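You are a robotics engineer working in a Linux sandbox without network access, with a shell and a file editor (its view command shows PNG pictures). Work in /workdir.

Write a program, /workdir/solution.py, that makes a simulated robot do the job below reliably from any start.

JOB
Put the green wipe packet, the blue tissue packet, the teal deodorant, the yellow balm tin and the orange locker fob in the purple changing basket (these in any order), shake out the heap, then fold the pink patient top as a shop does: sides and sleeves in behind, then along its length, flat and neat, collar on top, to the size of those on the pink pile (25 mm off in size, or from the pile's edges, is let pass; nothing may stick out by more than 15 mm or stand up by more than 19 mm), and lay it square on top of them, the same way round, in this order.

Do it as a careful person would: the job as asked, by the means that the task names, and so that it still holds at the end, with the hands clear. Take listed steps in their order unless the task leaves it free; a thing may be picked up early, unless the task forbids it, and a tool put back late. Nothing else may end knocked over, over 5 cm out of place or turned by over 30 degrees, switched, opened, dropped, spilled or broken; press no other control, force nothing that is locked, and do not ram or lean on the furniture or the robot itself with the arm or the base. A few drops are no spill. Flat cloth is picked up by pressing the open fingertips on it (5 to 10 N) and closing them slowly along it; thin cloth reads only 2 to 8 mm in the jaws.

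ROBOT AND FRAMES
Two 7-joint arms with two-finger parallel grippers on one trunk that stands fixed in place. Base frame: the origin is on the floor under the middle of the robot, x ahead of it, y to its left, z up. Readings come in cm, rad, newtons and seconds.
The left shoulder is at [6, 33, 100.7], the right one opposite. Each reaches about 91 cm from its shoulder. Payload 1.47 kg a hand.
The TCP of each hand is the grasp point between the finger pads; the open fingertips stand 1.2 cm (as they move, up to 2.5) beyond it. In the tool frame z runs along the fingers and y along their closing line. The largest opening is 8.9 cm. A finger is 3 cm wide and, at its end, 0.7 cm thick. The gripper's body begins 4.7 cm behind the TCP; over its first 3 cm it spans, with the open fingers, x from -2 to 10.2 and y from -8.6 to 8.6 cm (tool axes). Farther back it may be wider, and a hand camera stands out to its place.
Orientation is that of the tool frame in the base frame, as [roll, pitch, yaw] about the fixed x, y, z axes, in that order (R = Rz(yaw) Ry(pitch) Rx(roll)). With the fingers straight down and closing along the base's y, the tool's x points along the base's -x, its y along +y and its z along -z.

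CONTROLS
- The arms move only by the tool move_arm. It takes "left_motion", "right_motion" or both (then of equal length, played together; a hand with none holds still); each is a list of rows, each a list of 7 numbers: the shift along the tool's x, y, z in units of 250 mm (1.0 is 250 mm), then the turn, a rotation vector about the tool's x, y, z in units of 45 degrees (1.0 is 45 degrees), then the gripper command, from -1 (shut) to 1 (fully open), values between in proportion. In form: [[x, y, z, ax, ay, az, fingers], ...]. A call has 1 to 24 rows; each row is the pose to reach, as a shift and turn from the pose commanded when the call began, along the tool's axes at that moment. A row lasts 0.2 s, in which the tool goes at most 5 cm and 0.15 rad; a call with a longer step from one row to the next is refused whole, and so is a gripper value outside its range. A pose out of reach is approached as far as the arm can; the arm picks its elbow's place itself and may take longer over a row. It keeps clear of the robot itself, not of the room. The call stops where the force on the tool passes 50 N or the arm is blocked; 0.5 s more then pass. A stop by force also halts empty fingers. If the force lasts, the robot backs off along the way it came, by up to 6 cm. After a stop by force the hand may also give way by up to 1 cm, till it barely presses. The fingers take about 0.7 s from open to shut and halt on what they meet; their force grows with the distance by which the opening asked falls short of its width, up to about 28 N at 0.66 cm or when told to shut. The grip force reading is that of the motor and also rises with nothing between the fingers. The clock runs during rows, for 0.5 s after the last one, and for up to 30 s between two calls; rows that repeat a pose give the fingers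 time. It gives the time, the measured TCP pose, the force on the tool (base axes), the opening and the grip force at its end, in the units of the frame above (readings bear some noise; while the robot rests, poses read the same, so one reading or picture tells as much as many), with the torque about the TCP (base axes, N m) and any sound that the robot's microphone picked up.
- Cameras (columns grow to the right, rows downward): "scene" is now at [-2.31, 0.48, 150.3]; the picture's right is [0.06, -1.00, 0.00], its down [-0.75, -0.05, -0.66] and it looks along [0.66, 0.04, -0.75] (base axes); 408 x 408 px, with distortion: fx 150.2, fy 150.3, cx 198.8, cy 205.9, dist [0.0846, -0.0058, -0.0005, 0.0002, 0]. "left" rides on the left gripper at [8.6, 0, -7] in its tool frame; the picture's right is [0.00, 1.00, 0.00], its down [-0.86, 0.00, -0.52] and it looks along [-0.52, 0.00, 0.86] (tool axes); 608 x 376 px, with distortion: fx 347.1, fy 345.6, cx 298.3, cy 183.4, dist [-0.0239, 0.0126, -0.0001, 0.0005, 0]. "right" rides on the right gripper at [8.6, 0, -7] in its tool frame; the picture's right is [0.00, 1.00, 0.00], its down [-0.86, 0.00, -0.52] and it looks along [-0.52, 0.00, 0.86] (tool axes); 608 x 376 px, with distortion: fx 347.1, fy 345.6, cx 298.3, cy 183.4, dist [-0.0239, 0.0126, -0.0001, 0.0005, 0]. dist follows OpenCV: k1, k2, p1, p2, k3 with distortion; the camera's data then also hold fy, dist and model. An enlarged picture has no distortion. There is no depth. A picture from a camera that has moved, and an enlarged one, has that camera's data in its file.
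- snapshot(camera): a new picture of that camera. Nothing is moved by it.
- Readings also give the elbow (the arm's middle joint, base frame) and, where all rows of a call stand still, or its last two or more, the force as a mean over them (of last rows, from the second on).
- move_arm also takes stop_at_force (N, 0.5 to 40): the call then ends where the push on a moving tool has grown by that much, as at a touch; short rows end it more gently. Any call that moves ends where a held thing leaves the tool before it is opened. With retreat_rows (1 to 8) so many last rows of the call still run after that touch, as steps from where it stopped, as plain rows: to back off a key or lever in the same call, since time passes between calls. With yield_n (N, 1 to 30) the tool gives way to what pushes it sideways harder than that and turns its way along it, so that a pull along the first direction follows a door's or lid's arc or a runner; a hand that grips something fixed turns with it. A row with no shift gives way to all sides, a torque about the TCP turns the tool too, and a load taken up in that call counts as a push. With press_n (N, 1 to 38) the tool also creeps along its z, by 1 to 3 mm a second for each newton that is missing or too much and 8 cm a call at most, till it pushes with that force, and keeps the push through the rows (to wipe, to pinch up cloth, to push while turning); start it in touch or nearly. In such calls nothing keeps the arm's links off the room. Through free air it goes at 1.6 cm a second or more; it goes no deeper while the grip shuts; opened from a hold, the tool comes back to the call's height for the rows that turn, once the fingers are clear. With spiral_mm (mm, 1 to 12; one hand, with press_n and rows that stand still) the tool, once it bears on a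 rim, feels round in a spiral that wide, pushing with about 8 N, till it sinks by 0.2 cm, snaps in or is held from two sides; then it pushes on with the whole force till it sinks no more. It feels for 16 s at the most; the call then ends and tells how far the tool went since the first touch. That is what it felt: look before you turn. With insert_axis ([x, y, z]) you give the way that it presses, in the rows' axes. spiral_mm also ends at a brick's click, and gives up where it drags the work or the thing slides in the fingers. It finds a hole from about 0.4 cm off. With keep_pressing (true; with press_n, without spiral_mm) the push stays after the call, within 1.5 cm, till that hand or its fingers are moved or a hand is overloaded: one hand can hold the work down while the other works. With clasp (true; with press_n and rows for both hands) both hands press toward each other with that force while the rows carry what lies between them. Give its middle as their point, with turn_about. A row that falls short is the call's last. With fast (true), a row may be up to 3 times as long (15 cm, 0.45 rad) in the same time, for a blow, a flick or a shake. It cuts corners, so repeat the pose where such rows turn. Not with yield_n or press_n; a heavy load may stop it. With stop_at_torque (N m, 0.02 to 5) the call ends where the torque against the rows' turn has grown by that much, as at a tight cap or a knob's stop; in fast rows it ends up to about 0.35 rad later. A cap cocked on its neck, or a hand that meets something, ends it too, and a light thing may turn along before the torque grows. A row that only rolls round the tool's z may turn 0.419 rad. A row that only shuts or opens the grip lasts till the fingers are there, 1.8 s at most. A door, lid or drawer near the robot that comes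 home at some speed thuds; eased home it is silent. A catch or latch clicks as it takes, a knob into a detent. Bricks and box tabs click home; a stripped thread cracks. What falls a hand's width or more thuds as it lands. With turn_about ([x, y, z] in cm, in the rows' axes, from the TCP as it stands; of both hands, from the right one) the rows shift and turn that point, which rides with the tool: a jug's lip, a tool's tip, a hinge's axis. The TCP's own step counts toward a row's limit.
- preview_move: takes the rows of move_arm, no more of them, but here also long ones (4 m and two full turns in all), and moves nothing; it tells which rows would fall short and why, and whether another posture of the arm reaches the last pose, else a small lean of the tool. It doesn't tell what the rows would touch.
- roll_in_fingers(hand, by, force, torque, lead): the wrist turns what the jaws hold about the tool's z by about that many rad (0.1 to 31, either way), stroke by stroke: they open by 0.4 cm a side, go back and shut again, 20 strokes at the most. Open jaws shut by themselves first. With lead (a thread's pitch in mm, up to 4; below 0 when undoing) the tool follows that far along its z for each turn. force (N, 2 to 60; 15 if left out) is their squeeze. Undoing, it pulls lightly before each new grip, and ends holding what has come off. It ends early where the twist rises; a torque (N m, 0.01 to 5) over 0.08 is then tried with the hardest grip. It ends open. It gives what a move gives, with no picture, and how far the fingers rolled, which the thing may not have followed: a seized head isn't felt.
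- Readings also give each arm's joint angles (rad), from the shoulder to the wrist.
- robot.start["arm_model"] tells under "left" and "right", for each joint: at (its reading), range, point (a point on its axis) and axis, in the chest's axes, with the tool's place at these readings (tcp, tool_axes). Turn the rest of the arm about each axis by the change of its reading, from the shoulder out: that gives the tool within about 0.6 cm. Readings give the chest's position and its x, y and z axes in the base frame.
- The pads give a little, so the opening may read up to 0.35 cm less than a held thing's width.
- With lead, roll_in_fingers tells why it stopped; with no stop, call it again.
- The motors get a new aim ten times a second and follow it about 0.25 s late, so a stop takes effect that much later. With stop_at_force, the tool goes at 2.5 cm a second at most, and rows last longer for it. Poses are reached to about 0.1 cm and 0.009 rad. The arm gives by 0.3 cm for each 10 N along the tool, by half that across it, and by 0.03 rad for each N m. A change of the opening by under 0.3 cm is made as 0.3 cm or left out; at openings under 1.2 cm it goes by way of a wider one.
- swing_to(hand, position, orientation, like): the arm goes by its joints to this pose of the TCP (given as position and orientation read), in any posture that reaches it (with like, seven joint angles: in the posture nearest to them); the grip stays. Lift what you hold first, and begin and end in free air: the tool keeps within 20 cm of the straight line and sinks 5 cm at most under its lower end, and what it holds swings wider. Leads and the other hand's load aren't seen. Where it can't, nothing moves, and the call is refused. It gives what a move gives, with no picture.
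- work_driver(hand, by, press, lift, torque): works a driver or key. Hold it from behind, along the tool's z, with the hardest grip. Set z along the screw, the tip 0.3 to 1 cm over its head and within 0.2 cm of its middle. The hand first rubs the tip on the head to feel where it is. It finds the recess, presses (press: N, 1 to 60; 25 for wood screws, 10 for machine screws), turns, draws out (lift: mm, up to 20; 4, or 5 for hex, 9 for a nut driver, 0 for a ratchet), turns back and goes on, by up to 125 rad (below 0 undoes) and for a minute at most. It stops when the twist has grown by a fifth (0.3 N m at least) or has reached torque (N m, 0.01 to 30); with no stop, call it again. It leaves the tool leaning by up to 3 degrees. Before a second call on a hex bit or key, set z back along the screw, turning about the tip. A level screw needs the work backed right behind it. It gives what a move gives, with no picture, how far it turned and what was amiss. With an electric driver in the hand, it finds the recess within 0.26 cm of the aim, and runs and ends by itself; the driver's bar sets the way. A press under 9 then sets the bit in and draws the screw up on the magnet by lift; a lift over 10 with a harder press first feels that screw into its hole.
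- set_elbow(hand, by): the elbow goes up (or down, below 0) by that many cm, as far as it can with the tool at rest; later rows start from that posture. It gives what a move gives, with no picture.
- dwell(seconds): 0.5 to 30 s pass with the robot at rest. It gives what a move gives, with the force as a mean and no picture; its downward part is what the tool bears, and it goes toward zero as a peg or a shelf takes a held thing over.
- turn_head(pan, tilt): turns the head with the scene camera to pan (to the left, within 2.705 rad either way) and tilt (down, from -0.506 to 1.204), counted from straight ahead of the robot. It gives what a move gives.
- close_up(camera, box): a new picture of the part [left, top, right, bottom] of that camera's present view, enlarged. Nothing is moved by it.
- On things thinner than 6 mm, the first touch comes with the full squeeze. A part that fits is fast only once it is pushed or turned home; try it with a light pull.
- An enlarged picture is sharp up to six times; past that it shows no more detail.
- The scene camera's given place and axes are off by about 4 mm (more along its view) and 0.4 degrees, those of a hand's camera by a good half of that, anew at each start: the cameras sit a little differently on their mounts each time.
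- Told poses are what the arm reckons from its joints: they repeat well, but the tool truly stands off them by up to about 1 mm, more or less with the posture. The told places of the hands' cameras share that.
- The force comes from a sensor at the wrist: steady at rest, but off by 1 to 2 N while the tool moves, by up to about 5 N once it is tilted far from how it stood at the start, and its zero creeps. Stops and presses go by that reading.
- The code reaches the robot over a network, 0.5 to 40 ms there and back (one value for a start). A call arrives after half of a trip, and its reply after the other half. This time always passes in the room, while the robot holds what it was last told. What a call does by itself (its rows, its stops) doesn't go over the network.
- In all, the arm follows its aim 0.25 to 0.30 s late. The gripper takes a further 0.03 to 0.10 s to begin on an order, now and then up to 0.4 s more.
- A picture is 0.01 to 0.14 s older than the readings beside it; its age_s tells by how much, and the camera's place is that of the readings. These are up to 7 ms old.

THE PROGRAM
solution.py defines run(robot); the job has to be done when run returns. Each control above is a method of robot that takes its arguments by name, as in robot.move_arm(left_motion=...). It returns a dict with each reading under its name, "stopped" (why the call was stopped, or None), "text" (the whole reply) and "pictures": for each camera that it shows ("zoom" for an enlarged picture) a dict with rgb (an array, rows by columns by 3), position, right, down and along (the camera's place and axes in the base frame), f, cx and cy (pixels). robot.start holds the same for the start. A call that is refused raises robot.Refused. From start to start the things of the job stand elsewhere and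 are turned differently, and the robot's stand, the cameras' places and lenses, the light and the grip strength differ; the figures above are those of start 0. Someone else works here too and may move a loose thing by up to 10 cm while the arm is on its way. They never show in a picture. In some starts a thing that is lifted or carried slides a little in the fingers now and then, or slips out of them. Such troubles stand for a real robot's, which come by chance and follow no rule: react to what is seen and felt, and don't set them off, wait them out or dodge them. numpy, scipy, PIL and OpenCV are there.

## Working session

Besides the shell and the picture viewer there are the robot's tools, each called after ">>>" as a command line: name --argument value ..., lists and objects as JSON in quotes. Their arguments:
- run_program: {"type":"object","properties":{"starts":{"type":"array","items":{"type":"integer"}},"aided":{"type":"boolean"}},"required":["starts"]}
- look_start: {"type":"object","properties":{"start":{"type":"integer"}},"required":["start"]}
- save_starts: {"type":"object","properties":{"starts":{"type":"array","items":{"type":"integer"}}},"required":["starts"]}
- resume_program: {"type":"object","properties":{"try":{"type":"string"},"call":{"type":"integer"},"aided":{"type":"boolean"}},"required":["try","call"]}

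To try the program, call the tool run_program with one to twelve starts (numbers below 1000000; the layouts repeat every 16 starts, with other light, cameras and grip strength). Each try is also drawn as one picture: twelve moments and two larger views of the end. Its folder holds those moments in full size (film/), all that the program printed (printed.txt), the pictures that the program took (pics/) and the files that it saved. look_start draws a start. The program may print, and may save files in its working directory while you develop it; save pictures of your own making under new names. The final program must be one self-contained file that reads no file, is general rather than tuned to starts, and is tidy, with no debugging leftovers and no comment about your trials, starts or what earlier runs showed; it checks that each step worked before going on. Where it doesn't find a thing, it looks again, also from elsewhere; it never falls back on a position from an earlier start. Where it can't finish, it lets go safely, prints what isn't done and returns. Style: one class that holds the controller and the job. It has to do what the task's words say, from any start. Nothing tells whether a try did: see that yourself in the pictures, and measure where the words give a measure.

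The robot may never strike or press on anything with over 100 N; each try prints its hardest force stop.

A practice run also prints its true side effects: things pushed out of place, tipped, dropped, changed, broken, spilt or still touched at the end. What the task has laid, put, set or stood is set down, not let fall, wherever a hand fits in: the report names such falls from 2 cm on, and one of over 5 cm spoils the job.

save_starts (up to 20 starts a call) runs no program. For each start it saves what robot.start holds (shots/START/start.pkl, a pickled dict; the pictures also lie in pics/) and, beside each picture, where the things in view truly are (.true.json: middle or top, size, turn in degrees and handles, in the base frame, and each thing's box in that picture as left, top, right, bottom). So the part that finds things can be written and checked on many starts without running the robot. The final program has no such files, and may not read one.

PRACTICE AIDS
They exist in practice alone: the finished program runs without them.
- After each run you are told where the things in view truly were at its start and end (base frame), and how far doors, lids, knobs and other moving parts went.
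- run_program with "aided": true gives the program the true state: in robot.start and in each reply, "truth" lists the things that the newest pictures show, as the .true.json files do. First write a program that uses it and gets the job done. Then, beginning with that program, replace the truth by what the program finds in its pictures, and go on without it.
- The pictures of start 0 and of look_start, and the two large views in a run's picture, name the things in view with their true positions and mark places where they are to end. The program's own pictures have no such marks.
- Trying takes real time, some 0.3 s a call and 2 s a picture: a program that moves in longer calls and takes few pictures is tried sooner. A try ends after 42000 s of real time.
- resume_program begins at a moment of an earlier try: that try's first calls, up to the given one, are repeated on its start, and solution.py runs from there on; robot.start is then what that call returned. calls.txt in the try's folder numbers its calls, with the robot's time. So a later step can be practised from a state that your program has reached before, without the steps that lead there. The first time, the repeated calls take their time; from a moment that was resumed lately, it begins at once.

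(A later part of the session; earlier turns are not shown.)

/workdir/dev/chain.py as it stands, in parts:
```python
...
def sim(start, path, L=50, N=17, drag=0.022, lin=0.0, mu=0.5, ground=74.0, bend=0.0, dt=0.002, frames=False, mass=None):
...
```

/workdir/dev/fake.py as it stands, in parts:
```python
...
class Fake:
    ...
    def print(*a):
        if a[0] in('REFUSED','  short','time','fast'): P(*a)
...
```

```bash
cd /workdir; cat dev/chain.py dev/optswing.py dev/fake.py dev/ghost.py dev/dry.py dev/x2.py; grep '^#' runs/020_start213/log.txt | sed 's/ TRUTH {[^}]*}//' | sed -n '156,195p' | cut -c1-330
```

```text
import numpy as np
def hand_traj(start, path, dt, tail=1.2, tau=0.06):
    # batch: path (B,n,2) -> (T,B,2); linear between rows, two first-order lags
    P=np.concatenate([start[:,None],path],1); n=path.shape[1]; T=int((n*0.2+tail)/dt)
    t=np.arange(T)*dt/0.2; i=np.minimum(t.astype(int),n-1); f=np.clip(t-i,0,1)[:,None,None]
    U=P[:,i].transpose(1,0,2)*(1-f)+P[:,i+1].transpose(1,0,2)*f
    a=U[0].copy(); b=a.copy(); out=np.empty_like(U)
    for k in range(T):
        a+=(U[k]-a)*dt/tau; b+=(a-b)*dt/tau; out[k]=b
    return out
def sim(start, path, L=50, N=17, drag=0.022, lin=0.0, mu=0.5, ground=74.0, bend=0.0, dt=0.002, frames=False, mass=None):
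    start=np.asarray(start,float); path=np.asarray(path,float); B=len(path)
    H=hand_traj(start,path,dt); l=L/N
    X=start[:,None]+np.stack([np.zeros(N+1),-np.arange(N+1)*l],-1)[None]; V=np.zeros_like(X)
    w=np.ones(N+1) if mass is None else 1/np.interp(np.arange(N+1)/N,*mass); w[0]=0; F=[]
    drag=np.reshape(drag,(-1,1,1)); lin=np.reshape(lin,(-1,1,1))
    for k in range(len(H)):
        t=np.gradient(X,axis=1); t/=np.linalg.norm(t,axis=2,keepdims=True)+1e-9; nrm=t[...,::-1]*[-1,1]
        vn=(V*nrm).sum(2,keepdims=True)
        V-=nrm*vn*np.minimum(drag*np.abs(vn)*dt,1)+V*lin*dt; V[...,1]-=981*dt
        if bend:
            c=(X[:,2:]-2*X[:,1:-1]+X[:,:-2])*bend*981/l**4*dt
            V[:,2:]-=c; V[:,:-2]-=c; V[:,1:-1]+=2*c
        Y=X+V*dt; Y[:,0]=H[k]
        for _ in range(4):
            for o in (0,1):
                a=Y[:,o:-1:2]; b=Y[:,o+1::2]; d=b-a; n=np.linalg.norm(d,axis=2,keepdims=True)+1e-9
                wa=w[o:-1:2][None,:,None]; wb=w[o+1::2][None,:,None]; c=d*(1-l/n)/(wa+wb); a+=c*wa; b-=c*wb
        g=ground(Y[...,0]) if callable(ground) else ground
        pen=np.maximum(g-Y[...,1],0); pen[:,0]=0; Y[...,1]+=pen
        dx=Y[...,0]-X[...,0]; Y[...,0]-=np.sign(dx)*np.minimum(np.abs(dx),mu*pen)
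        V=(Y-X)/dt; X=Y
        if frames and k%int(0.1/dt)==0: F.append(X.copy())
    return (X,np.array(F)) if frames else X
if __name__=='__main__':
    np.set_printoptions(precision=0,suppress=True,linewidth=200)
    path=[(74, 139), (84, 133), (86, 122), (85, 108), (80, 95), (72, 86), (65, 82)]
    dr=[0,0.011,0.022,0.044,0.09,0,0,0]; li=[0,0,0,0,0,0.5,1,2]
    X=sim([(66,140)]*8,[path]*8,L=48,drag=dr,lin=li,bend=8)
    for d,l,x in zip(dr,li,X): print(d,l,x[:,0].max().round(1),x[-1,0].round(1))
import sys; sys.path.insert(0,'dev')
from chain import *
np.set_printoptions(precision=1,suppress=True,linewidth=200)
n=int(sys.argv[1]); umax=float(sys.argv[2]); step=float(sys.argv[3]); goal=float(sys.argv[4])
start=np.array([2,40.]); end=np.array([8,9.])
def fix(P):
    P=P.copy(); prev=np.tile(start,(len(P),1))
    for i in range(n):
        P[:,i,1]=np.clip(P[:,i,1],8,44); P[:,i,0]=np.clip(P[:,i,0],-14,umax)
        d=P[:,i]-prev; m=np.linalg.norm(d,axis=1,keepdims=True); P[:,i]=prev+d*np.minimum(1,step/(m+1e-9)); prev=P[:,i]
    return P
key=np.array([[2,40],[-6,40],[-12,40],[-8,40],[4,39],[15,35],[17,25],[14,15],[8,9]],float)
mu=np.stack([np.interp(np.linspace(0,len(key)-1,n+1)[1:],np.arange(len(key)),key[:,k]) for k in (0,1)],1)
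sd=np.ones_like(mu)*4; rng=np.random.default_rng(0)
for it in range(18):
    B=90; P=fix(mu+sd*rng.standard_normal((B,n,2))); P[0]=fix(mu[None])[0]
    X,F=sim(np.tile(start,(2*B,1)),np.concatenate([P,P]),L=35.5,N=12,drag=[0.006]*B+[0.016]*B,bend=12,dt=0.0025,ground=0.0,mu=0.6,frames=True)
    tip=X[:,-1,0].reshape(2,B)
    d=np.diff(F,axis=2); ang=np.arctan2(d[...,0],-d[...,1]); curl=np.abs(ang[...,-1]-ang[...,-4]).max(0).reshape(2,B).mean(0)
    sc=-np.abs(tip-goal).mean(0)-0.7*np.linalg.norm(P[:,-1]-end,axis=1)-0.05*np.abs(np.diff(np.concatenate([np.tile(start,(B,2,1)),P],1),2,axis=1)).sum((1,2))-2*curl
    o=np.argsort(-sc)[:12]; mu=P[o].mean(0); sd=0.6*sd+0.4*(P[o].std(0)+0.2)
    if it%6==0 or it==17: print(it,sc[o[0]].round(1),tip[:,o[0]],tip[:,0],curl[0].round(2))
print(start,fix(mu[None])[0].round().astype(int).tolist())
print(F[::2,0,[0,6,12]].reshape(-1,6)[:14])
# dry run of the cloth stages against a robot that only keeps poses; checks row limits and reach
exec(open('/workdir/dev/off.py').read()); exec(open('/workdir/dev/dry.py').read())
from kin import Arm
class Fake:
    class Refused(Exception): pass
    def __init__(s):
        s.P={'left':(np.array([42,58,108.]),Job.tool(35,20)),'right':(np.array([42,-52,108.]),Job.tool(-28,20))}; s.o={'left':8.9,'right':8.9}; s.t=0; s.by={}
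        s.arm={h:Arm(h) for h in s.P}; s.q={h:s.arm[h].ik(*s.P[h],[0,-.3,0,2.2,0,.8,0],500)[0] for h in s.P}; s.start=s.read()
    def read(s):
        r={'stopped':None,'text':''}
        for h,(p,R) in s.P.items():
            r[h+'_position']=p; r[h+'_orientation']=Rotation.from_matrix(R).as_euler('xyz'); r[h+'_opening']=max(s.o[h],0.4); r[h+'_joint angles']=s.q[h]
        return r
    def swing_to(s,hand,position,orientation,like):
        s.P[hand]=np.array(position),Rotation.from_euler('xyz',orientation).as_matrix(); s.q[hand]=s.arm[hand].ik(*s.P[hand],like,500)[0]; return s.read()
    def set_elbow(s,hand,by): return s.read()
    def snapshot(s,camera): return None
    def move_arm(s,fast=False,**kw):
        import inspect; who=[f.function for f in inspect.stack(0)[1:7] if f.function not in('play','go','<module>')][:2]
        for h in s.P:
            rows=kw.get(h+'_motion')
            if rows is None: continue
            assert len(rows)<=24; p0,R0=s.P[h]; worst=0
            for row in rows:
                p=p0+R0@np.array(row[:3])*25; R=R0@Rotation.from_rotvec(np.array(row[3:6])*np.pi/4).as_matrix(); k=3 if fast else 1
                a,b=np.linalg.norm(p-s.P[h][0]),Rotation.from_matrix(s.P[h][1].T@R).magnitude()
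                if a>5*k or b>0.15*k: print('REFUSED',who,h,a,b)
                s.P[h]=(p,R); s.o[h]=(row[6]+1)/2*8.9
                s.q[h],e=s.arm[h].ik(p,R,s.q[h],60)
                if e>worst: worst,wp,wq=e,p,s.q[h]
            if worst>0.3: print('  short',who,h,round(worst,1),wp,wq)
            n=len(rows)
        if fast and who[0]!='shake': print('fast',who,n)
        s.t+=n*0.2+0.5; s.by[who[0]]=round(s.by.get(who[0],0)+n*0.2+0.5,1); return s.read()
if __name__=='__main__':
    import builtins; P=builtins.print
    def print(*a):
        if a[0] in('REFUSED','  short','time','fast'): P(*a)
    for pile,face,mirror in (((72,-30,-3),False,1),((74,-18,9),True,1),((74,-29,-10),True,-1),((75,-23,12),False,-1)):
        P(pile,face); r=Fake(); j=Dry(r); j.snapshot=lambda c:None; j.pile=(np.array(pile[:2]),np.radians(pile[2])); j.basket=(np.array([65,j.tray_edge(65)+66]),0); j.face=face; j.script(mirror); P('time',r.t,r.by)
def up(p): return np.array([p[0], p[1], p[2] + max(106 - p[2], 0) * 14 / 30])
def down(p): return np.array([p[0], p[1], p[2] if p[2] > 106 else (p[2] - 106 * 14 / 30) / (16 / 30)])
class Ghost(Dry):
    on = False
    def play(s, paths, **options):
        if not s.on: return Job.play(s, paths, **options)
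        options.pop('press_n', None); options.pop('insert_axis', None)
        s.aim = {h: (up(p), R) for h, (p, R) in s.aim.items()}
        try: return Job.play(s, {h: [(up(p), R, o) for p, R, o in rows] for h, rows in paths.items()}, **options)
        finally: s.aim = {h: (down(p), R) for h, (p, R) in s.aim.items()}
    def swing(s, hand, point, turn):
        if not s.on: return Job.swing(s, hand, point, turn)
        Job.swing(s, hand, up(point), turn); s.aim[hand] = down(s.aim[hand][0]), s.aim[hand][1]
    def snapshot(s, camera): return None
def run(robot):
    robot = Spy(robot); j = Job(robot); j.get_ready(); j.survey(); j.go(j.parked('left', 'right'))
    j.pinch(left=(np.array([67, 32, TABLE]), j.tool(0, 15)), right=(np.array([*j.pile[0], PILE_TOP]), j.tool(0, 15)))
    j.go(*j.letting_go('left', 'right'), j.parked('left', 'right'))
    j.__class__ = Ghost; j.on = True
    for name in ('hang', 'hand_over', 'hold_up', 'take_next_corner', 'flip', 'lay_out', 'take_side', 'turn_side', 'turn_over', 'fold_sides', 'take_crease', 'lay_on_pile'):
        def wrap(f, name=name):
            def g(*a):
                print('==', name); return f(*a)
            return g
        setattr(j, name, wrap(getattr(j, name)))
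    y, a = j.pile[0][1], np.degrees(j.pile[1]); j.face = y < -30 or y > -20
    j.script(1 if a > 0 else -1, 51.5 if j.face else 54)
class Dry(Job):
    """perception faked"""
    face = True; taut = 60
    def zoom(s, p): np.reshape(p, (-1, 3)); return None
    def look_at_cloth(s, hand, spot, height=102):
        way = np.radians(s.bearing(hand, spot))
        s.go(s.at(hand, (spot[0] - 5 * np.cos(way), spot[1] - 5 * np.sin(way), height), WIDE, least=27))
        return None, s.spread((spot[0] - 22, spot[0] + 22), (spot[1] - 30, spot[1] + 30), None, 0.2)
    def cloth(s, picture, grid):
        x, y, z = np.moveaxis(grid, 2, 0)
        if np.ptp(z) > 1: return z > z.max() - np.interp(y - s.middle()[1], *s.profile, left=0, right=0) if s.both else z > z.max() - 66
        import inspect; who = [f.function for f in inspect.stack(0)[1:6]]; e = s.tray_edge(60); c = max(s.tray_edge(56), s.tray_edge(76)) + 7
        boxes = dict(flip=((68, 90), (s.tray_edge(70) + 4.5, s.tray_edge(70) + 49.5)), take_next_corner=((68, 90), (e + 14, e + 24)), hand_over=((68, 90), (e + 8, e + 25)), take_diagonal=((70, 90), (2, 22)),
                     lay_out=((52, 110), (e - 4, e + 44)), take_side=((50.5, 110), (e - 4, e + 44)), turn_over=((50, 90), (e - 10, e + 50)),
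                     fold_sides=((51.5, 81), (e, c + 36.3)), take_crease=((s.strip, s.strip + 27.6), (e, c + 36.3)))
        (a, b), (c, d) = boxes[[w for w in who if w in boxes][0]]
        return (x > a) & (x < b) & (y > c) & (y < d)
    def hanging(s, *hands):
        s.both = len(hands) == 2; return Job.hanging(s, *hands)
    def find_neck(s, spots, guess, heading, half): return np.array(guess, float) + (1, 0), np.radians(heading), 0.1
    def neckline(s, *a): return 0.9 if s.face else 0.2
    def force(s, hand): return np.array([0, -SIDE[hand] * max(s.span() - s.taut, 0) * 1.2, 0])
    def opening(s, hand): return 0.4
    def holds(s, hand): return s.jaws[hand] == 0
    def script(s, mirror, strip=52.5):
        s.strip = strip; m = lambda y, d: (np.array(y)[::mirror] * mirror, np.array(d)[::mirror])
        N = m([-34, -5, 15, 17, 19, 34], [0, 38, 39, 36, 16, 0]); C = m([-31, -7, 31], [0, 30, 0]); D = m([-24, -8, 4, 10, 22], [25, 50, 62, 50, 40])
        S = m([-32, -23, -22, 22, 23, 32], [0, 10, 45, 45, 10, 0]); H = m([-22, 22], [58, 58])
        holds = iter([(N, 69), (S, 62), (H, 39)] if s.face else [(C, 62), (D, 44), (S, 62), (H, 39)])
        base = s.hold_up
        def hold_up(span):
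            s.profile, s.taut = next(holds); return base(span)
        s.hold_up = hold_up
        s.take_hem(); s.lay_out(); s.taut = 54; s.fold_laid()
class Fake:
    class Refused(Exception): pass
    def __init__(s):
        s.P={'left':(np.array([42,58,108.]),Job.tool(35,20)),'right':(np.array([42,-52,108.]),Job.tool(-28,20))}; s.o={'left':8.9,'right':8.9}; s.taut=60; s.t=0; s.keys=[]
        s.rows=[]; s.start=s.read()
    def read(s):
        r={'stopped':None,'text':''}; d=np.linalg.norm(s.P['left'][0]+2.5*s.P['left'][1][:,2]-s.P['right'][0]-2.5*s.P['right'][1][:,2])
        for h,(p,R) in s.P.items():
            r[h+'_position']=p; r[h+'_orientation']=Rotation.from_matrix(R).as_euler('xyz'); r[h+'_opening']=max(s.o[h],0.3); r[h+'_contact_force']=[0,-SIDE[h]*max(d-s.taut,0)*1.2,0]
        return r
    def move_arm(s,fast=False,**kw):
        import inspect; who=[f.function for f in inspect.stack()[1:6] if f.function not in('play','go','<module>')][:2]
        tr={h:[] for h in s.P}
        for h in s.P:
            rows=kw.get(h+'_motion')
            if rows is None: continue
            assert len(rows)<=24; p0,R0=s.P[h]; worst=0
            for row in rows:
                p=p0+R0@np.array(row[:3])*25; R=R0@Rotation.from_rotvec(np.array(row[3:6])*np.pi/4).as_matrix(); k=3 if fast else 1
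                a,b=np.linalg.norm(p-s.P[h][0]),Rotation.from_matrix(s.P[h][1].T@R).magnitude()
                if a>5*k or b>0.15*k: print('REFUSED',who,h,a,b)
                s.P[h]=(p,R); s.o[h]=(row[6]+1)/2*8.9
                tr[h].append((p,R))
            if worst>0.3: print('  short',who,h,round(worst,1),wp,wq)
            n=len(rows)
        if 'press_n' not in kw and who[0] not in ('shake','stretch','grip'):
            for i in range((n-1)%(1 if fast else 4),n,1 if fast else 4): s.rows.append((who[0],{h:tr[h][i] if tr[h] else s.P[h] for h in s.P}))
        s.t+=n*0.2+0.5; s.keys.append((who,dict(s.P))); return s.read()
class Dry(Job):
    face=True
    def zoom(s,p): np.reshape(p,(-1,3)); return None
    def snapshot(s,c): return None
    def cloth(s,picture,grid):
        x,y,z=np.moveaxis(grid,2,0)
        if np.ptp(z)>1: return z>z.max()-s.depth
        (a,b),(c,d)=s.box; return (x>a)&(x<b)&(y>c)&(y<d)
    def find_collar(s,picture,grid,heading=0): return np.array([72,s.tip('right')[1]+13.6]),heading,0.9 if s.face else 0.3
def dry(pile,face,quiet=False):
    r=Fake(); j=Dry(r); j.pile=(np.array(pile[:2]),np.radians(pile[2])); j.face=face; e=j.tray_edge(60)
    j.box=((68,90),(e+8,e+25)); j.depth=68; j.take_diagonal(); r.taut=68; j.depth=30
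    for prof in ([0,14,18,24,25,28,34,35,36,36,37,38,38,38,40,28,18,14,10,5,0],)*2:
        r.taut=68; j.hold_up(58); j.take_next_corner(np.array(prof)[::1 if j.face else -1].astype(float)); 
    r.taut=44; j.hold_up(36); j.box=((52,110),(e-4,e+44)); j.lay_out(); r.keys=[]
    r.taut=53; old=j.look_at_cloth
    def look(hand,spot,height=102):
        import inspect; who=inspect.stack()[1].function
        j.box={'take_side':((52,110),(e-4,e+44)) if hand=='right' else ((40,80),(e-4,e+54)),'turn_over':((40,90),(e-10,j.tray_edge(70)+46.5)),'take_crease':((53.8,81),(e,max(j.tray_edge(56),j.tray_edge(76))+40.7))}[who]
        return old(hand,spot,height)
    j.look_at_cloth=look; j.fold_laid(); print('time',r.t); return r

def run(robot):
    robot = Spy(robot); j = Job(robot); j.get_ready(); j.survey()
    print('SURVEY', j.pile, j.basket)
    for dx in (-8, 8):
        j.look_down('right', j.pile[0] + (dx, 0), 100)
    j.go(j.parked('right'))
    for name in ITEMS: print('STOW', name, j.stow(name))
    j.look_down('left', j.basket[0], 100)
    j.go(j.parked('left'))
    r = dry((*j.pile[0], np.degrees(j.pile[1])), int(robot.start['pictures']['scene']['f']*10) % 2 == 0)
    for first in range(0, len(r.rows), 14):
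        rows = r.rows[first:first+14]; m = {}
        for h in SIDE:
            o, ax = j.aim[h]
            m[h+'_motion'] = [[*ax.T@(P[h][0]-o)/25, *Rotation.from_matrix(ax.T@P[h][1]).as_rotvec()/(np.pi/4), -1.0] for _, P in rows]
        try: text = robot._r.preview_move(**m)['text']
        except Exception as e: text = repr(e)
        print('PREVIEW', first, text)
        for i, (who, P) in enumerate(rows): print('   ', i+1, who, P['left'][0], P['right'][0])
#156 8979s move_arm t 278.9 late 0.9 | l [82.2  4.3 77.9] F [ 0.1 -0.1  0.2] o 0.52 j [ 0.6  1.2 -0.3  1.1 -0.4  0.2  0.9] 
#157 9148s move_arm t 283.4 late 0.0 | l [ 71.   29.9 125.7] F [ 0.  -0.5 -0.4] o 0.52 j [ 0.1  0.3 -0.1  1.   0.   1.3  1.6] | r [ 70.6 -27.1 125.8] F [-0.4  0.2  0.4] o 0.36 j [ 0.5  0.3 -0.5  1.   0.2  1.3 -1.6] 
#158 9169s move_arm t 284.2 late 0.1 | l [ 71.   30.6 125.6] F [ 0.4 -0.8 -0.6] o 0.52 j [ 0.1  0.3 -0.1  1.   0.1  1.3  1.6] | r [ 70.5 -27.8 125.7] F [ 0.2  0.3 -0.3] o 0.36 j [ 0.4  0.3 -0.5  1.   0.2  1.3 -1.6] 
#159 9212s move_arm t 285.5 late 0.6 | l [ 71.   31.4 125.6] F [ 0.2 -0.8 -0.5] o 0.36 j [ 0.1  0.3 -0.1  1.   0.1  1.3  1.6] | r [ 70.6 -28.7 125.7] F [0.  0.5 0. ] o 0.36 j [ 0.4  0.3 -0.5  1.   0.2  1.3 -1.6] 
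#160 9235s move_arm t 286.3 late 0.1 | l [ 71.   32.1 125.6] F [ 0.2 -1.8 -0.4] o 0.36 j [ 0.1  0.3 -0.1  1.   0.1  1.3  1.5] | r [ 70.5 -29.4 125.7] F [-0.1  1.6 -0.2] o 0.36 j [ 0.4  0.3 -0.5  1.   0.2  1.3 -1.6] 
#161 9260s move_arm t 287.0 late -0.0 | l [ 71.   32.5 125.5] F [ 0.3 -2.9 -0.6] o 0.36 j [ 0.1  0.3 -0.1  1.   0.1  1.3  1.5] | r [ 70.5 -29.7 125.6] F [-0.1  2.4 -0.2] o 0.36 j [ 0.4  0.3 -0.5  1.   0.2  1.3 -1.6] 
#162 9367s move_arm t 290.2 late 0.1 | l [ 71.   32.5 125.6] F [ 0.1 -2.5 -0.7] o 0.36 j [ 0.1  0.3 -0.1  1.   0.1  1.3  1.5] | r [ 70.5 -29.8 125.6] F [ 0.   2.3 -0.3] o 0.36 j [ 0.4  0.3 -0.6  1.   0.3  1.3 -1.6] 
#163 9368s close_up
#164 9559s move_arm t 295.6 late 0.1 | l [63.  25.4 90.7] F [ 0.3 -2.1  0.7] o 0.36 j [ 0.2  0.3 -0.1  1.9  0.   0.8  1.7] | r [ 62.7 -36.7  92.5] F [0.1 1.8 0.5] o 0.36 j [ 0.5  0.3 -0.6  1.9  0.2  0.8 -1.8] 
#165 9626s move_arm t 297.2 late 0.1 | l [73.5 25.4 78.5] F [ 0.4 -2.4  0.9] o 0.36 j [ 0.1  0.8 -0.   1.4  0.1  0.7  1.6] | r [ 73.2 -36.7  82.8] F [-0.4  2.1  0.4] o 0.36 j [ 0.3  0.8 -0.5  1.5  0.4  0.8 -1.9] 
#166 9627s close_up
#167 9689s move_arm t 298.5 late 0.2 | l [79.  25.4 78.4] F [ 0.1 -2.4  0.3] o 0.36 j [ 0.1  1.  -0.   1.   0.1  0.9  1.6] | r [ 79.2 -36.7  82.8] F [-0.6  2.5  0.2] o 0.36 j [ 0.2  1.  -0.4  1.   0.4  1.  -1.8] 
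#168 9690s close_up
#169 9722s move_arm t 299.3 late 0.1 | l [79.4 25.4 78.4] F [ 0.1 -2.   0.4] o 0.36 j [ 0.1  1.1 -0.   1.   0.1  0.9  1.6] | r [ 81.1 -36.7  82.8] F [-0.8  2.3  0.4] o 0.36 j [ 0.2  1.1 -0.4  1.   0.4  1.  -1.8] 
#170 9723s close_up
#171 9753s move_arm t 300.1 late 0.1 | l [79.8 25.4 78.4] F [-0.2 -2.1  0. ] o 0.36 j [ 0.1  1.1 -0.   0.9  0.1  0.9  1.6] | r [ 81.1 -36.7  82.8] F [-0.8  2.2  0.1] o 0.36 j [ 0.2  1.1 -0.4  1.   0.4  1.  -1.8] 
#172 9789s move_arm t 301.1 late 0.3 | l [79.8 24.7 77.7] F [0.4 0.  1. ] o 0.36 j [ 0.1  1.1 -0.   0.9  0.1  0.9  1.7] | r [ 81.2 -36.   82. ] F [-0.3 -0.1  1.9] o 0.36 j [ 0.2  1.1 -0.4  1.   0.4  0.9 -1.8] 
#173 9836s move_arm t 305.6 late 1.0 | l [ 52.2  49.5 103.5] F [0.3 0.4 0.5] o 5.95 j [-0.2 -0.1 -0.1  2.  -0.   1.1  0. ] | r [ 51.8 -30.8 103.6] F [ 0.  -0.3  0.3] o 5.95 j [ 0.9 -0.3 -0.7  2.1 -0.2  1.1  0.2] 
#174 9838s swing_to t 307.3 late 1.2 | r [ 52.  -30.6 104. ] F [-0.1 -0.2  0.5] o 5.95 j [ 0.1 -0.2 -0.   2.1  0.   1.1  0. ] 
#175 9839s close_up
#176 9841s move_arm t 310.5 late 0.9 | l [ 63.5  11.9 109.5] F [0.1 0.  0.7] o 8.89 j [ 0.1  0.1  0.2  1.7 -0.   0.8  0. ] 
#177 9841s snapshot
#178 9844s move_arm t 313.2 late 1.2 | l [48.   7.9 95.7] F [0.2 0.5 0.7] o 8.89 j [ 0.2 -0.1  0.3  2.3  0.1  0.6 -0.1] 
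#179 9869s move_arm t 316.2 late 0.3 | l [57.5 -8.4 77.6] F [ 0.1 -0.1  5.4] o 6.01 j [ 0.6  0.7  0.1  1.7 -1.4  0.5  1.9] | r [80.3 -8.3 77.6] F [ 0.1 -0.4  0.5] o 5.95 j [ 0.3  1.1  0.   1.  -0.2  0.7  0.5] 
#180 10141s move_arm t 328.4 late 9.9 | l [57.7 -8.5 77.2] F [ 0.2 -0.6  6.9] o 0.73 j [ 0.6  0.7  0.1  1.7 -1.4  0.5  1.9] | r [80.4 -8.2 77.3] F [0.1 0.  6.8] o 0.81 j [ 0.3  1.1  0.   1.  -0.2  0.6  0.5] 
#181 10177s move_arm t 329.9 late 0.8 | l [57.6 -8.2 78.2] F [-0.1 -0.1  0.2] o 0.65 j [ 0.6  0.7  0.1  1.7 -1.3  0.5  1.9] | r [80.1 -8.2 78. ] F [ 0.  -0.3  0.5] o 0.75 j [ 0.3  1.1  0.   1.  -0.2  0.7  0.5] 
#182 10243s move_arm t 333.1 late 0.1 | l [ 57.9  -0.3 115.6] F [ 0.5 -0.2 -0.6] o 0.65 j [-0.1  0.   0.7  1.7 -0.   0.8 -0.4] | r [ 70.3 -19.4 115.3] F [ 0.1 -0.5 -0.8] o 0.73 j [ 0.3  0.2 -0.1  1.5  0.   0.8  1.2] 
#183 10286s move_arm t 335.8 late -0.0 | l [ 59.1 -15.3 117.8] F [-0.1 -0.1 -0.3] o 0.65 j [ 0.3  0.5  0.7  1.  -0.5  1.1 -0.8] | r [ 57.1 -38.  118. ] F [ 0.1 -0.3 -0.5] o 0.73 j [ 0.1 -0.3 -0.2  2.  -0.1  0.9  1.6] 
#184 10301s set_elbow t 336.9 late 0.6 | l [ 59.1 -15.3 117.9] F [ 0.3 -0.2 -0.3] o 0.65 j [ 0.4  0.5  0.5  1.1 -0.3  1.  -0.8] left hand out of reach, approached as far as the arm can: row 1
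#185 10301s close_up
#186 10353s move_arm t 339.7 late 0.7 | l [ 70.8 -16.1  89.7] F [-0.5 -0.2 -0.2] o 0.44 j [ 0.4  1.   0.4  1.1 -0.5  0.6 -0.8] | r [ 68.8 -39.1  90. ] F [ 0.1 -0.4  0.1] o 0.73 j [ 0.1  0.3 -0.1  2.1  0.2  0.1  1.4] 
#187 10354s close_up
#188 10395s move_arm t 341.4 late -0.0 | l [ 59.2 -14.9  81.7] F [ 1.5 -0.4  3. ] o 0.44 j [ 0.9  0.8 -0.3  1.8 -0.6 -0.3 -0.4] | r [ 56.9 -38.3  81.7] F [ 0.7 -0.8  0.2] o 0.73 j [-0.2  0.4  0.2  2.6  0.1 -0.7  1.4] 
#189 10396s close_up
#190 10427s move_arm t 343.6 late 1.1 | l [ 55.3 -11.5  88.2] F [0.5 0.1 0.5] o 2.44 j [ 0.9  0.5 -0.3  2.  -0.7 -0.3 -0.4] | r [ 51.9 -37.6  88.4] F [ 0.  -0.4  0.3] o 2.52 j [-0.3  0.   0.2  2.8  0.1 -0.5  1.5] 
#191 10431s move_arm t 349.0 late 0.9 | l [ 41.8  58.1 107.8] F [0.1 0.  0.2] o 8.84 j [-0.2 -0.4 -0.3  2.2 -0.2  1.   0.1] | r [ 41.9 -51.7 107.8] F [ 0.1 -0.2  0.3] o 8.89 j [ 0.2 -0.6 -0.5  2.3 -0.4  1.1  0.3] 
#192 10432s close_up
#193 10434s move_arm t 351.9 late 0.8 | r [ 70.2 -28.7 115.6] F [-0.1 -0.3  0.2] o 8.89 j [ 0.4  0.3 -0.4  1.4  0.1  1.1 -0.1] 
#194 10435s snapshot
#195 10437s move_arm t 354.1 late 0.1 | r [ 41.9 -51.9 107.9] F [ 0.1 -0.3 -0.2] o 8.89 j [ 0.2 -0.6 -0.5  2.3 -0.4  1.1  0.3] 
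```

```bash
cd /workdir; for s in 212 213 214 216 218 219 221 222; do grep -A5 '^== lay_out' runs/020_start$s/log.txt | grep '^#' | sed 's/ TRUTH {[^}]*}//' | cut -c1-230 | head -4; echo; done; python3 - <<'E'
import pickle,numpy as np
S=pickle.load(open('/workdir/shots/0/start.pkl','rb'))
print(S['arm_model']['left']); print([k for k in S])
E
```

```text
#160 8393s move_arm t 307.2 late -0.0 | l [ 62.2  27.9 138.6] F [-0.1 -1.9 -0.7] o 0.37 j [-0.3 -0.2  0.4  1.6  0.2  0.7 -0.1] | r [ 62.1  -0.6 138.6] F [ 0.   1.2 -0.9] o 0.65 j [ 0.4  0.1  0.1  1.3 -0.   0.7  0. ] 
#161 8521s move_arm t 310.6 late 0.3 | l [62.8 28.2 85.6] F [-0.3 -3.   0.7] o 0.4 j [-0.4  0.4  0.5  2.  -0.3  0.7  0.2] | r [62.9 -0.8 86. ] F [0.2 1.9 1. ] o 0.65 j [ 0.4  0.6  0.1  1.6 -0.1  0.8  0. ] 
#162 8576s move_arm t 312.0 late 0.1 | l [52.6 23.2 81.5] F [ 0.1 -3.3 -0.3] o 0.4 j [-0.3  0.2  0.5  2.5 -0.4  0.2  0.3] | r [52.7 -6.1 81.6] F [ 0.2  2.5 -0.2] o 0.65 j [ 0.4  0.3  0.1  2.3 -0.1  0.2  0.1] 
#163 8578s close_up

#140 7429s move_arm t 239.6 late 0.1 | l [ 62.   31.8 138.4] F [ 0.1 -1.  -0.4] o 0.75 j [-0.1 -0.2  0.1  1.7  0.   0.7 -0. ] | r [ 62.   -5.5 138.3] F [-0.1  0.6 -0.1] o 0.31 j [ 0.3 -0.   0.1  1.4 -0.   0.7  0. ] 
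#141 7523s move_arm t 243.0 late 0.3 | l [62.7 31.9 85.4] F [-0.3 -1.6  0. ] o 0.81 j [-0.1  0.3  0.1  2.  -0.   0.6  0. ] | r [62.8 -5.8 85.6] F [-1.   2.   1.2] o 0.31 j [ 0.4  0.5  0.1  1.7 -0.1  0.7  0.1] 
#142 7568s move_arm t 244.4 late 0.1 | l [52.7 27.4 81.5] F [ 0.5 -2.   0.2] o 0.75 j [ 0.   0.1  0.1  2.5 -0.1  0.1  0.1] | r [ 52.8 -10.3  81.5] F [0.2 2.2 0.3] o 0.31 j [ 0.4  0.3  0.1  2.4 -0.1  0.2  0.1] 
#143 7570s close_up

#147 7550s move_arm t 243.6 late -0.0 | l [ 62.   29.2 138.3] F [-1.  -1.5 -1.4] o 0.68 j [-0.  -0.2  0.1  1.7  0.   0.6 -0. ] | r [ 62.  -10.9 138.4] F [-0.7  0.6  0. ] o 0.36 j [ 0.3 -0.1  0.1  1.5  0.   0.6 -0. ] 
#148 7646s move_arm t 246.9 late 0.2 | l [62.8 29.6 85.5] F [ 0.7 -2.7 -1. ] o 0.68 j [-0.   0.4  0.1  2.  -0.1  0.6  0. ] | r [ 63.  -11.2  85.7] F [-0.5  2.2  1.2] o 0.36 j [ 0.3  0.5  0.1  1.8 -0.1  0.7  0. ] 
#149 7695s move_arm t 248.3 late 0.1 | l [52.7 24.6 81.3] F [ 0.4 -2.6 -0.6] o 0.68 j [ 0.1  0.1  0.1  2.5 -0.1  0.1  0.1] | r [ 52.8 -16.4  81.5] F [-0.4  2.5  0. ] o 0.36 j [ 0.3  0.2  0.1  2.4 -0.1  0.2  0. ] 
#150 7696s close_up

#139 6770s move_arm t 232.0 late 0.1 | l [ 62.5  28.8 138.6] F [ 1.5 -0.4 -0.2] o 0.63 j [-0.3 -0.2  0.3  1.6  0.2  0.7 -0.1] | r [ 62.2  -9.5 138.4] F [-1.   1.1 -0.9] o 0.67 j [ 0.3 -0.1  0.1  1.5  0.   0.7 -0. ] 
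#140 6918s move_arm t 235.5 late 0.4 | l [62.9 28.8 85.5] F [-0.1 -1.7 -0.4] o 0.67 j [-0.3  0.4  0.4  2.  -0.3  0.7  0.2] | r [62.8 -9.8 85.4] F [ 0.3  2.5 -0.8] o 0.67 j [ 0.3  0.5  0.1  1.8 -0.1  0.7  0. ] 
#141 6983s move_arm t 236.9 late 0.1 | l [52.9 24.2 81.7] F [ 0.5 -1.9 -0.5] o 0.63 j [-0.3  0.2  0.4  2.5 -0.3  0.2  0.2] | r [ 52.8 -14.4  81.4] F [-0.2  2.2 -0.8] o 0.67 j [ 0.3  0.2  0.1  2.4 -0.1  0.2  0.1] 
#142 6986s close_up

#151 7807s move_arm t 272.7 late 0.8 | l [ 62.3  38.8 138.2] F [ 0.  -0.9 -0.9] o 0.37 j [-0.4 -0.2  0.2  1.6  0.1  0.7 -0.1] | r [ 62.3  -2.2 138.2] F [ 0.3  1.  -0.6] o 0.24 j [ 0.4  0.   0.1  1.3 -0.   0.7  0. ] 
#152 7918s move_arm t 276.1 late 0.3 | l [62.8 38.9 85.5] F [-0.3 -1.8  0.7] o 0.37 j [-0.4  0.4  0.3  2.  -0.2  0.7  0.1] | r [62.9 -2.5 85.6] F [0.2 1.2 1.5] o 0.24 j [ 0.4  0.6  0.1  1.6 -0.1  0.8  0. ] 
#153 7966s move_arm t 277.4 late -0.0 | l [52.7 34.2 81.4] F [ 0.1 -1.5 -0.2] o 0.37 j [-0.4  0.1  0.3  2.5 -0.2  0.1  0.2] | r [52.8 -7.3 81.4] F [ 0.3  2.2 -0.5] o 0.24 j [ 0.4  0.3  0.1  2.3 -0.1  0.2  0.1] 
#154 7968s close_up

#197 10937s move_arm t 377.6 late 0.1 | l [ 62.   34.6 138.7] F [-0.3 -1.6 -0.6] o 0.42 j [-0.2 -0.2  0.1  1.6  0.1  0.7 -0. ] | r [ 62.2  -6.2 138.5] F [0.4 0.5 0.2] o 0.53 j [ 0.2 -0.   0.3  1.4  0.   0.7 -0. ] 
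#198 10991s move_arm t 381.0 late 0.3 | l [62.8 34.6 85.8] F [-0.8 -2.3  0.5] o 0.42 j [-0.2  0.3  0.2  2.  -0.1  0.6  0.1] | r [62.9 -6.3 85.7] F [-0.1  2.   1.1] o 0.57 j [ 0.2  0.5  0.2  1.7 -0.2  0.7  0.1] 
#199 11024s move_arm t 382.9 late 0.4 | l [52.8 29.1 81.7] F [-0.3 -2.1  0. ] o 0.42 j [-0.1  0.1  0.2  2.5 -0.1  0.1  0.1] | r [ 52.9 -11.9  81.5] F [0.6 1.9 0.4] o 0.57 j [ 0.2  0.2  0.2  2.4 -0.2  0.2  0.2] 
#200 11025s close_up

#139 7423s move_arm t 247.7 late 0.2 | l [ 61.9  29.5 138.5] F [-0.2 -0.8 -0.7] o 0.81 j [-0.3 -0.3  0.3  1.7  0.1  0.7 -0.1] | r [ 62.2 -10.4 138.4] F [-0.1  0.4 -0.5] o 0.4 j [ 0.3 -0.1  0.1  1.5  0.   0.7 -0. ] 
#140 7512s move_arm t 251.1 late 0.3 | l [62.7 29.8 85.7] F [-1.1 -3.6 -1. ] o 0.81 j [-0.3  0.4  0.4  2.  -0.2  0.7  0.2] | r [ 62.7 -10.8  85.3] F [-0.2  2.3 -1.2] o 0.4 j [ 0.3  0.5  0.1  1.8 -0.1  0.7  0. ] 
#141 7552s move_arm t 252.5 late 0.1 | l [52.7 24.7 81.5] F [ 0.2 -2.4 -0.7] o 0.81 j [-0.2  0.2  0.4  2.5 -0.3  0.1  0.2] | r [ 52.6 -15.9  81.4] F [ 0.1  2.7 -0.1] o 0.4 j [ 0.3  0.2  0.1  2.4 -0.1  0.2  0.1] 
#142 7554s close_up

#160 7972s move_arm t 310.7 late 0.2 | l [ 62.5  33.8 138.4] F [-0.5 -0.9 -1.1] o 0.35 j [-0.1 -0.2  0.1  1.6  0.   0.7  0. ] | r [ 62.1   6.4 138.4] F [ 0.7  0.7 -1.4] o 0.59 j [ 0.5  0.2  0.2  1.1 -0.1  0.7  0. ] 
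#161 8090s move_arm t 314.3 late 0.3 | l [62.8 33.9 85.7] F [ 0.  -3.3  0.7] o 0.35 j [-0.1  0.3  0.1  2.  -0.   0.6  0. ] | r [62.8  6.1 85.7] F [0.4 2.  1.4] o 0.59 j [ 0.5  0.7  0.1  1.3 -0.1  0.9  0.1] 
#162 8148s move_arm t 315.8 late 0.0 | l [52.8 28.8 81.5] F [ 0.2 -2.7 -0.8] o 0.35 j [-0.   0.1  0.1  2.5 -0.1  0.1  0.1] | r [52.7  0.8 81.6] F [0.6 3.1 0. ] o 0.59 j [ 0.5  0.4  0.1  2.1 -0.1  0.3  0.1] 
#163 8150s close_up

{'at': [1.10828, -0.80599, -0.61226, 2.19737, -0.42848, 1.6448, -2.51676], 'range': [[-3.05433, 3.05433], [-2.02458, 2.05949], [-3.05433, 3.05433], [-0.05236, 3.15905], [-3.05433, 3.05433], [-1.65806, 3.10669], [-3.05433, 3.05433]], 'point': [[6.0, 33.0, 0.0], [6.0, 33.0, 0.0], [-3.43, 51.92, 20.29], [0.6, 50.6, 23.39], [29.81, 33.6, 32.89], [29.81, 33.6, 32.89], [35.97, 29.17, 23.18]], 'axis': [[0.0, 0.0, -1.0], [0.895, 0.4461, 0.0], [0.3219, -0.6457, -0.6924], [0.5549, 0.7212, -0.4147], [-0.8102, 0.5817, -0.0723], [0.5833, 0.8123, -0.0004], [0.0015, -0.0006, 1.0]], 'slides': [False, False, False, False, False, False, False], 'tcp': [35.95, 29.18, 8.2], 'tool_axes': [[-1.0, -0.002, 0.0015], [-0.002, 1.0, 0.0006], [-0.0015, 0.0006, -1.0]]}
['stopped', 'text', 'time', 'left_position', 'left_orientation', 'left_contact_force', 'left_ft_torque', 'left_opening', 'left_grasp_force', 'left_joint angles', 'left_elbow', 'right_position', 'right_orientation', 'right_contact_force', 'right_ft_torque', 'right_opening', 'right_grasp_force', 'right_joint angles', 'right_elbow', 'chest position', 'chest axes', 'head pan, tilt', 'pictures', 'arm_model']
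```

```bash
cd /workdir; cat > dev/optswing2.py <<'E'
import sys; sys.path.insert(0,'/workdir/dev')
from chain import *
np.set_printoptions(precision=1,suppress=True,linewidth=200)
n=int(sys.argv[1]); umax=float(sys.argv[2]); step=float(sys.argv[3]); goal=float(sys.argv[4]); u0=float(sys.argv[5])
start=np.array([u0,39.]); end=np.array([7,15.])
def fix(P):
    P=P.copy(); prev=np.tile(start,(len(P),1))
    for i in range(n):
        P[:,i,1]=np.clip(P[:,i,1],8,44); P[:,i,0]=np.clip(P[:,i,0],-16,umax)
        d=P[:,i]-prev; m=np.linalg.norm(d,axis=1,keepdims=True); P[:,i]=prev+d*np.minimum(1,step/(m+1e-9)); prev=P[:,i]
    return P
key=np.array([start,[-12,39],[-2,39],[10,38],[umax,32],[14,23],[7,15]],float) if u0<-8 else np.array([start,[-8,39],[-14,39],[-10,39],[2,39],[13,37],[umax,30],[13,22],[7,15]],float)
mu=np.stack([np.interp(np.linspace(0,len(key)-1,n+1)[1:],np.arange(len(key)),key[:,k]) for k in (0,1)],1)
sd=np.ones_like(mu)*3; rng=np.random.default_rng(0)
for it in range(14):
    B=80; P=fix(mu+sd*rng.standard_normal((B,n,2))); P[0]=fix(mu[None])[0]
    X,F=sim(np.tile(start,(2*B,1)),np.concatenate([P,P]),L=35.5,N=12,drag=[0.004]*B+[0.016]*B,bend=12,dt=0.0025,ground=0.0,mu=0.6,frames=True)
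    tip=X[:,-1,0].reshape(2,B)
    d=np.diff(F,axis=2); ang=np.arctan2(d[...,0],-d[...,1]); curl=np.abs(ang[...,-1]-ang[...,-4]).max(0).reshape(2,B).mean(0)
    touch=(F[:,:,-1,1]<0.3); first=touch.argmax(0); land=F[first,np.arange(2*B),-1,0].reshape(2,B)
    sc=-np.maximum(goal-tip,0).mean(0)-np.maximum(goal-land,0).mean(0)*0.5-0.4*np.linalg.norm(P[:,-1]-end,axis=1)-0.05*np.abs(np.diff(np.concatenate([np.tile(start,(B,2,1)),P],1),2,axis=1)).sum((1,2))-2*curl
    o=np.argsort(-sc)[:12]; mu=P[o].mean(0); sd=0.6*sd+0.4*(P[o].std(0)+0.2)
    if it in (0,13): print(it,sc[o[0]].round(1),tip[:,0],land[:,0],curl[0].round(2))
print(start,fix(mu[None])[0].round().astype(int).tolist())
print(F[::1,0,[0,6,12]].reshape(-1,6)[:2*n+5].T)
E
(python3 dev/optswing2.py 6 17 14 39 -13 > /tmp/a.txt &  python3 dev/optswing2.py 8 17 14 39 4 > /tmp/b.txt; wait); cat /tmp/a.txt /tmp/b.txt
```

```text
0 -15.0 [18.2 14.2] [10.4  8.7] 3.3
13 -9.1 [39.2 37.2] [41.8 36.3] 0.55
[-13.  39.] [[-16, 38], [-2, 38], [11, 36], [17, 41], [17, 27], [17, 14]]
[[-13.  -13.3 -14.1 -13.4  -9.   -3.    3.6   9.4  13.2  15.6  16.5  16.7  16.7  16.7  16.7  16.7  16.7]
 [ 39.   38.9  38.5  38.1  38.1  38.   37.5  37.5  38.7  38.5  34.2  28.2  21.6  16.4  14.5  14.   13.9]
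 [-13.  -13.  -13.3 -14.2 -13.5  -8.8  -2.1   5.9  12.9  19.9  26.6  28.7  25.7  21.5  21.4  21.4  21.4]
 [ 21.2  21.   20.7  20.3  20.9  21.2  20.6  20.   20.8  21.2  19.6  15.1   6.5   0.    0.    0.    0. ]
 [-13.  -13.  -13.  -13.  -13.6 -15.9 -13.7  -3.8  12.7  28.6  38.6  41.4  41.8  39.3  39.2  39.2  39.2]
 [  3.5   3.3   2.9   2.6   3.2   4.9   8.    5.2   3.    5.8   6.7   2.8   0.    0.    0.    0.    0. ]]
0 -13.0 [27.  20.4] [38.3 16.2] 1.92
13 -7.6 [38.9 38.9] [43.  39.9] 0.3
[ 4. 39.] [[-2, 39], [-15, 39], [-14, 39], [-2, 39], [12, 37], [17, 38], [16, 26], [14, 12]]
[[  4.    3.2   0.7  -3.1  -8.2 -12.4 -13.8 -12.6  -8.1  -2.1   4.4  10.1  13.7  15.7  16.4  16.3  15.6  14.9  14.7  14.6  14.6]
 [ 39.   39.   39.1  39.1  38.9  38.9  39.1  39.3  39.2  38.8  38.1  37.7  37.8  36.7  32.3  26.4  20.   14.9  13.   12.5  12.4]
 [  4.    4.    3.1   0.3  -4.  -10.  -15.4 -18.3 -18.1 -13.2  -4.9   6.1  16.9  25.5  30.8  30.7  26.4  21.9  21.1  21.1  21.1]
 [ 21.2  21.2  21.4  21.6  21.6  21.3  21.3  22.4  24.4  25.   23.   20.3  20.3  21.8  21.8  16.3   6.    0.2   0.    0.    0. ]
 [  4.    4.    4.    4.    2.2  -4.1 -13.4 -24.9 -30.4 -27.2 -18.8  -2.5  21.1  38.4  46.5  47.5  43.   39.7  38.9  38.9  38.9]
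 [  3.5   3.4   3.7   4.2   5.    4.5   3.7   5.8  11.7  14.2  12.2   4.9   3.    9.6  13.9  10.6   0.    0.    0.    0.    0. ]]
```

```bash
cd /workdir; python3 - <<'E'
import re,glob,ast,numpy as np
seen={}
for r in sorted(glob.glob('runs/020_start*'))+sorted(glob.glob('runs/016_start*')):
    s=int(r.split('start')[1])
    for l in open(r+'/log.txt'):
        if 'STATE' in l:
            S=ast.literal_eval(l.split('STATE ')[1]); seen.setdefault(s%16,(s,S)); break
for k in sorted(seen):
    s,S=seen[k]; c=np.array(S['pile'][0]); a=S['pile'][1]; R=np.array([[np.cos(a),-np.sin(a)],[np.sin(a),np.cos(a)]])
    def umax(v,h,reach=89):
        for u in np.arange(40,0,-.5):
            p=np.append(c+R@(u-18,v),78.3+h)
            if np.linalg.norm(p-(6,33,100.7))<reach: return u
    print(k,s,c.round(1),round(np.degrees(a),1),'basket',np.round(S['basket'][0],1),'umax',umax(8,38),umax(11.5,38),umax(8,26))
E
grep -l STATE runs/016*/log.txt | wc -l; grep -h -m1 -i "survey\|locate" runs/016_start20[89]/log.txt runs/016_start21[01]/log.txt | cut -c1-200
```

```text
0 208 [ 74.2 -31.5] -1.8 basket [66.5 53.2] umax 16.5 19.0 18.0
1 209 [ 72.3 -18.6] 8.8 basket [64.2 63.1] umax 30.0 32.5 31.5
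2 210 [ 70.5 -25.2] 1.7 basket [61.7 57.8] umax 25.5 28.0 27.0
3 211 [ 71.1 -23.5] -2.6 basket [57.8 54.9] umax 25.0 27.0 26.5
4 212 [ 72.3 -25.7] 5.5 basket [66.9 54.3] umax 24.0 27.0 26.0
5 213 [ 75.2 -28.6] -3.8 basket [70.  50.8] umax 17.5 19.5 19.0
6 214 [ 72.2 -30. ] 6.1 basket [60.2 53.4] umax 21.0 24.0 22.5
7 215 [ 74.8 -29.6] -2.5 basket [67.9 52.3] umax 17.0 19.5 18.5
8 216 [ 72.2 -31.1] -0.6 basket [59.  48.3] umax 19.0 21.5 20.5
9 217 [ 72.3 -30.4] -3.5 basket [64.6 53.3] umax 19.0 21.0 20.5
10 218 [ 74.4 -21.9] 1.6 basket [68.  61.8] umax 23.5 26.0 25.5
11 219 [ 75.1 -23.7] 11.5 basket [60.3 59. ] umax 24.0 27.0 25.5
12 220 [ 74.  -28.7] -10.6 basket [65.6 51.8] umax 17.5 19.0 19.0
13 221 [ 74.6 -29.5] 6.1 basket [62.1 52.8] umax 18.5 22.0 20.5
14 222 [ 74.6 -18.3] 9.1 basket [63.7 61.7] umax 27.5 30.0 29.0
15 223 [ 73.2 -24. ] 3.8 basket [64.9 58.7] umax 24.0 26.5 25.5
11
locate [ 74.3 -31.7] (array([ 74.2, -31.5]), np.float64(-0.03169358761958496), np.float64(0.2871285475922918), 0)
locate [ 72.3 -18.7] (array([ 72.3, -18.6]), np.float64(0.15353693148751701), np.float64(0.38483159253947313), 0)
locate [ 70.9 -24.5] (array([ 70.5, -25.2]), np.float64(0.030468470471353815), np.float64(0.3352701461558647), 0)
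locate [ 70.2 -22.9] (array([ 71.1, -23.5]), np.float64(-0.04549101883012585), np.float64(0.4820675960422532), 0)
```

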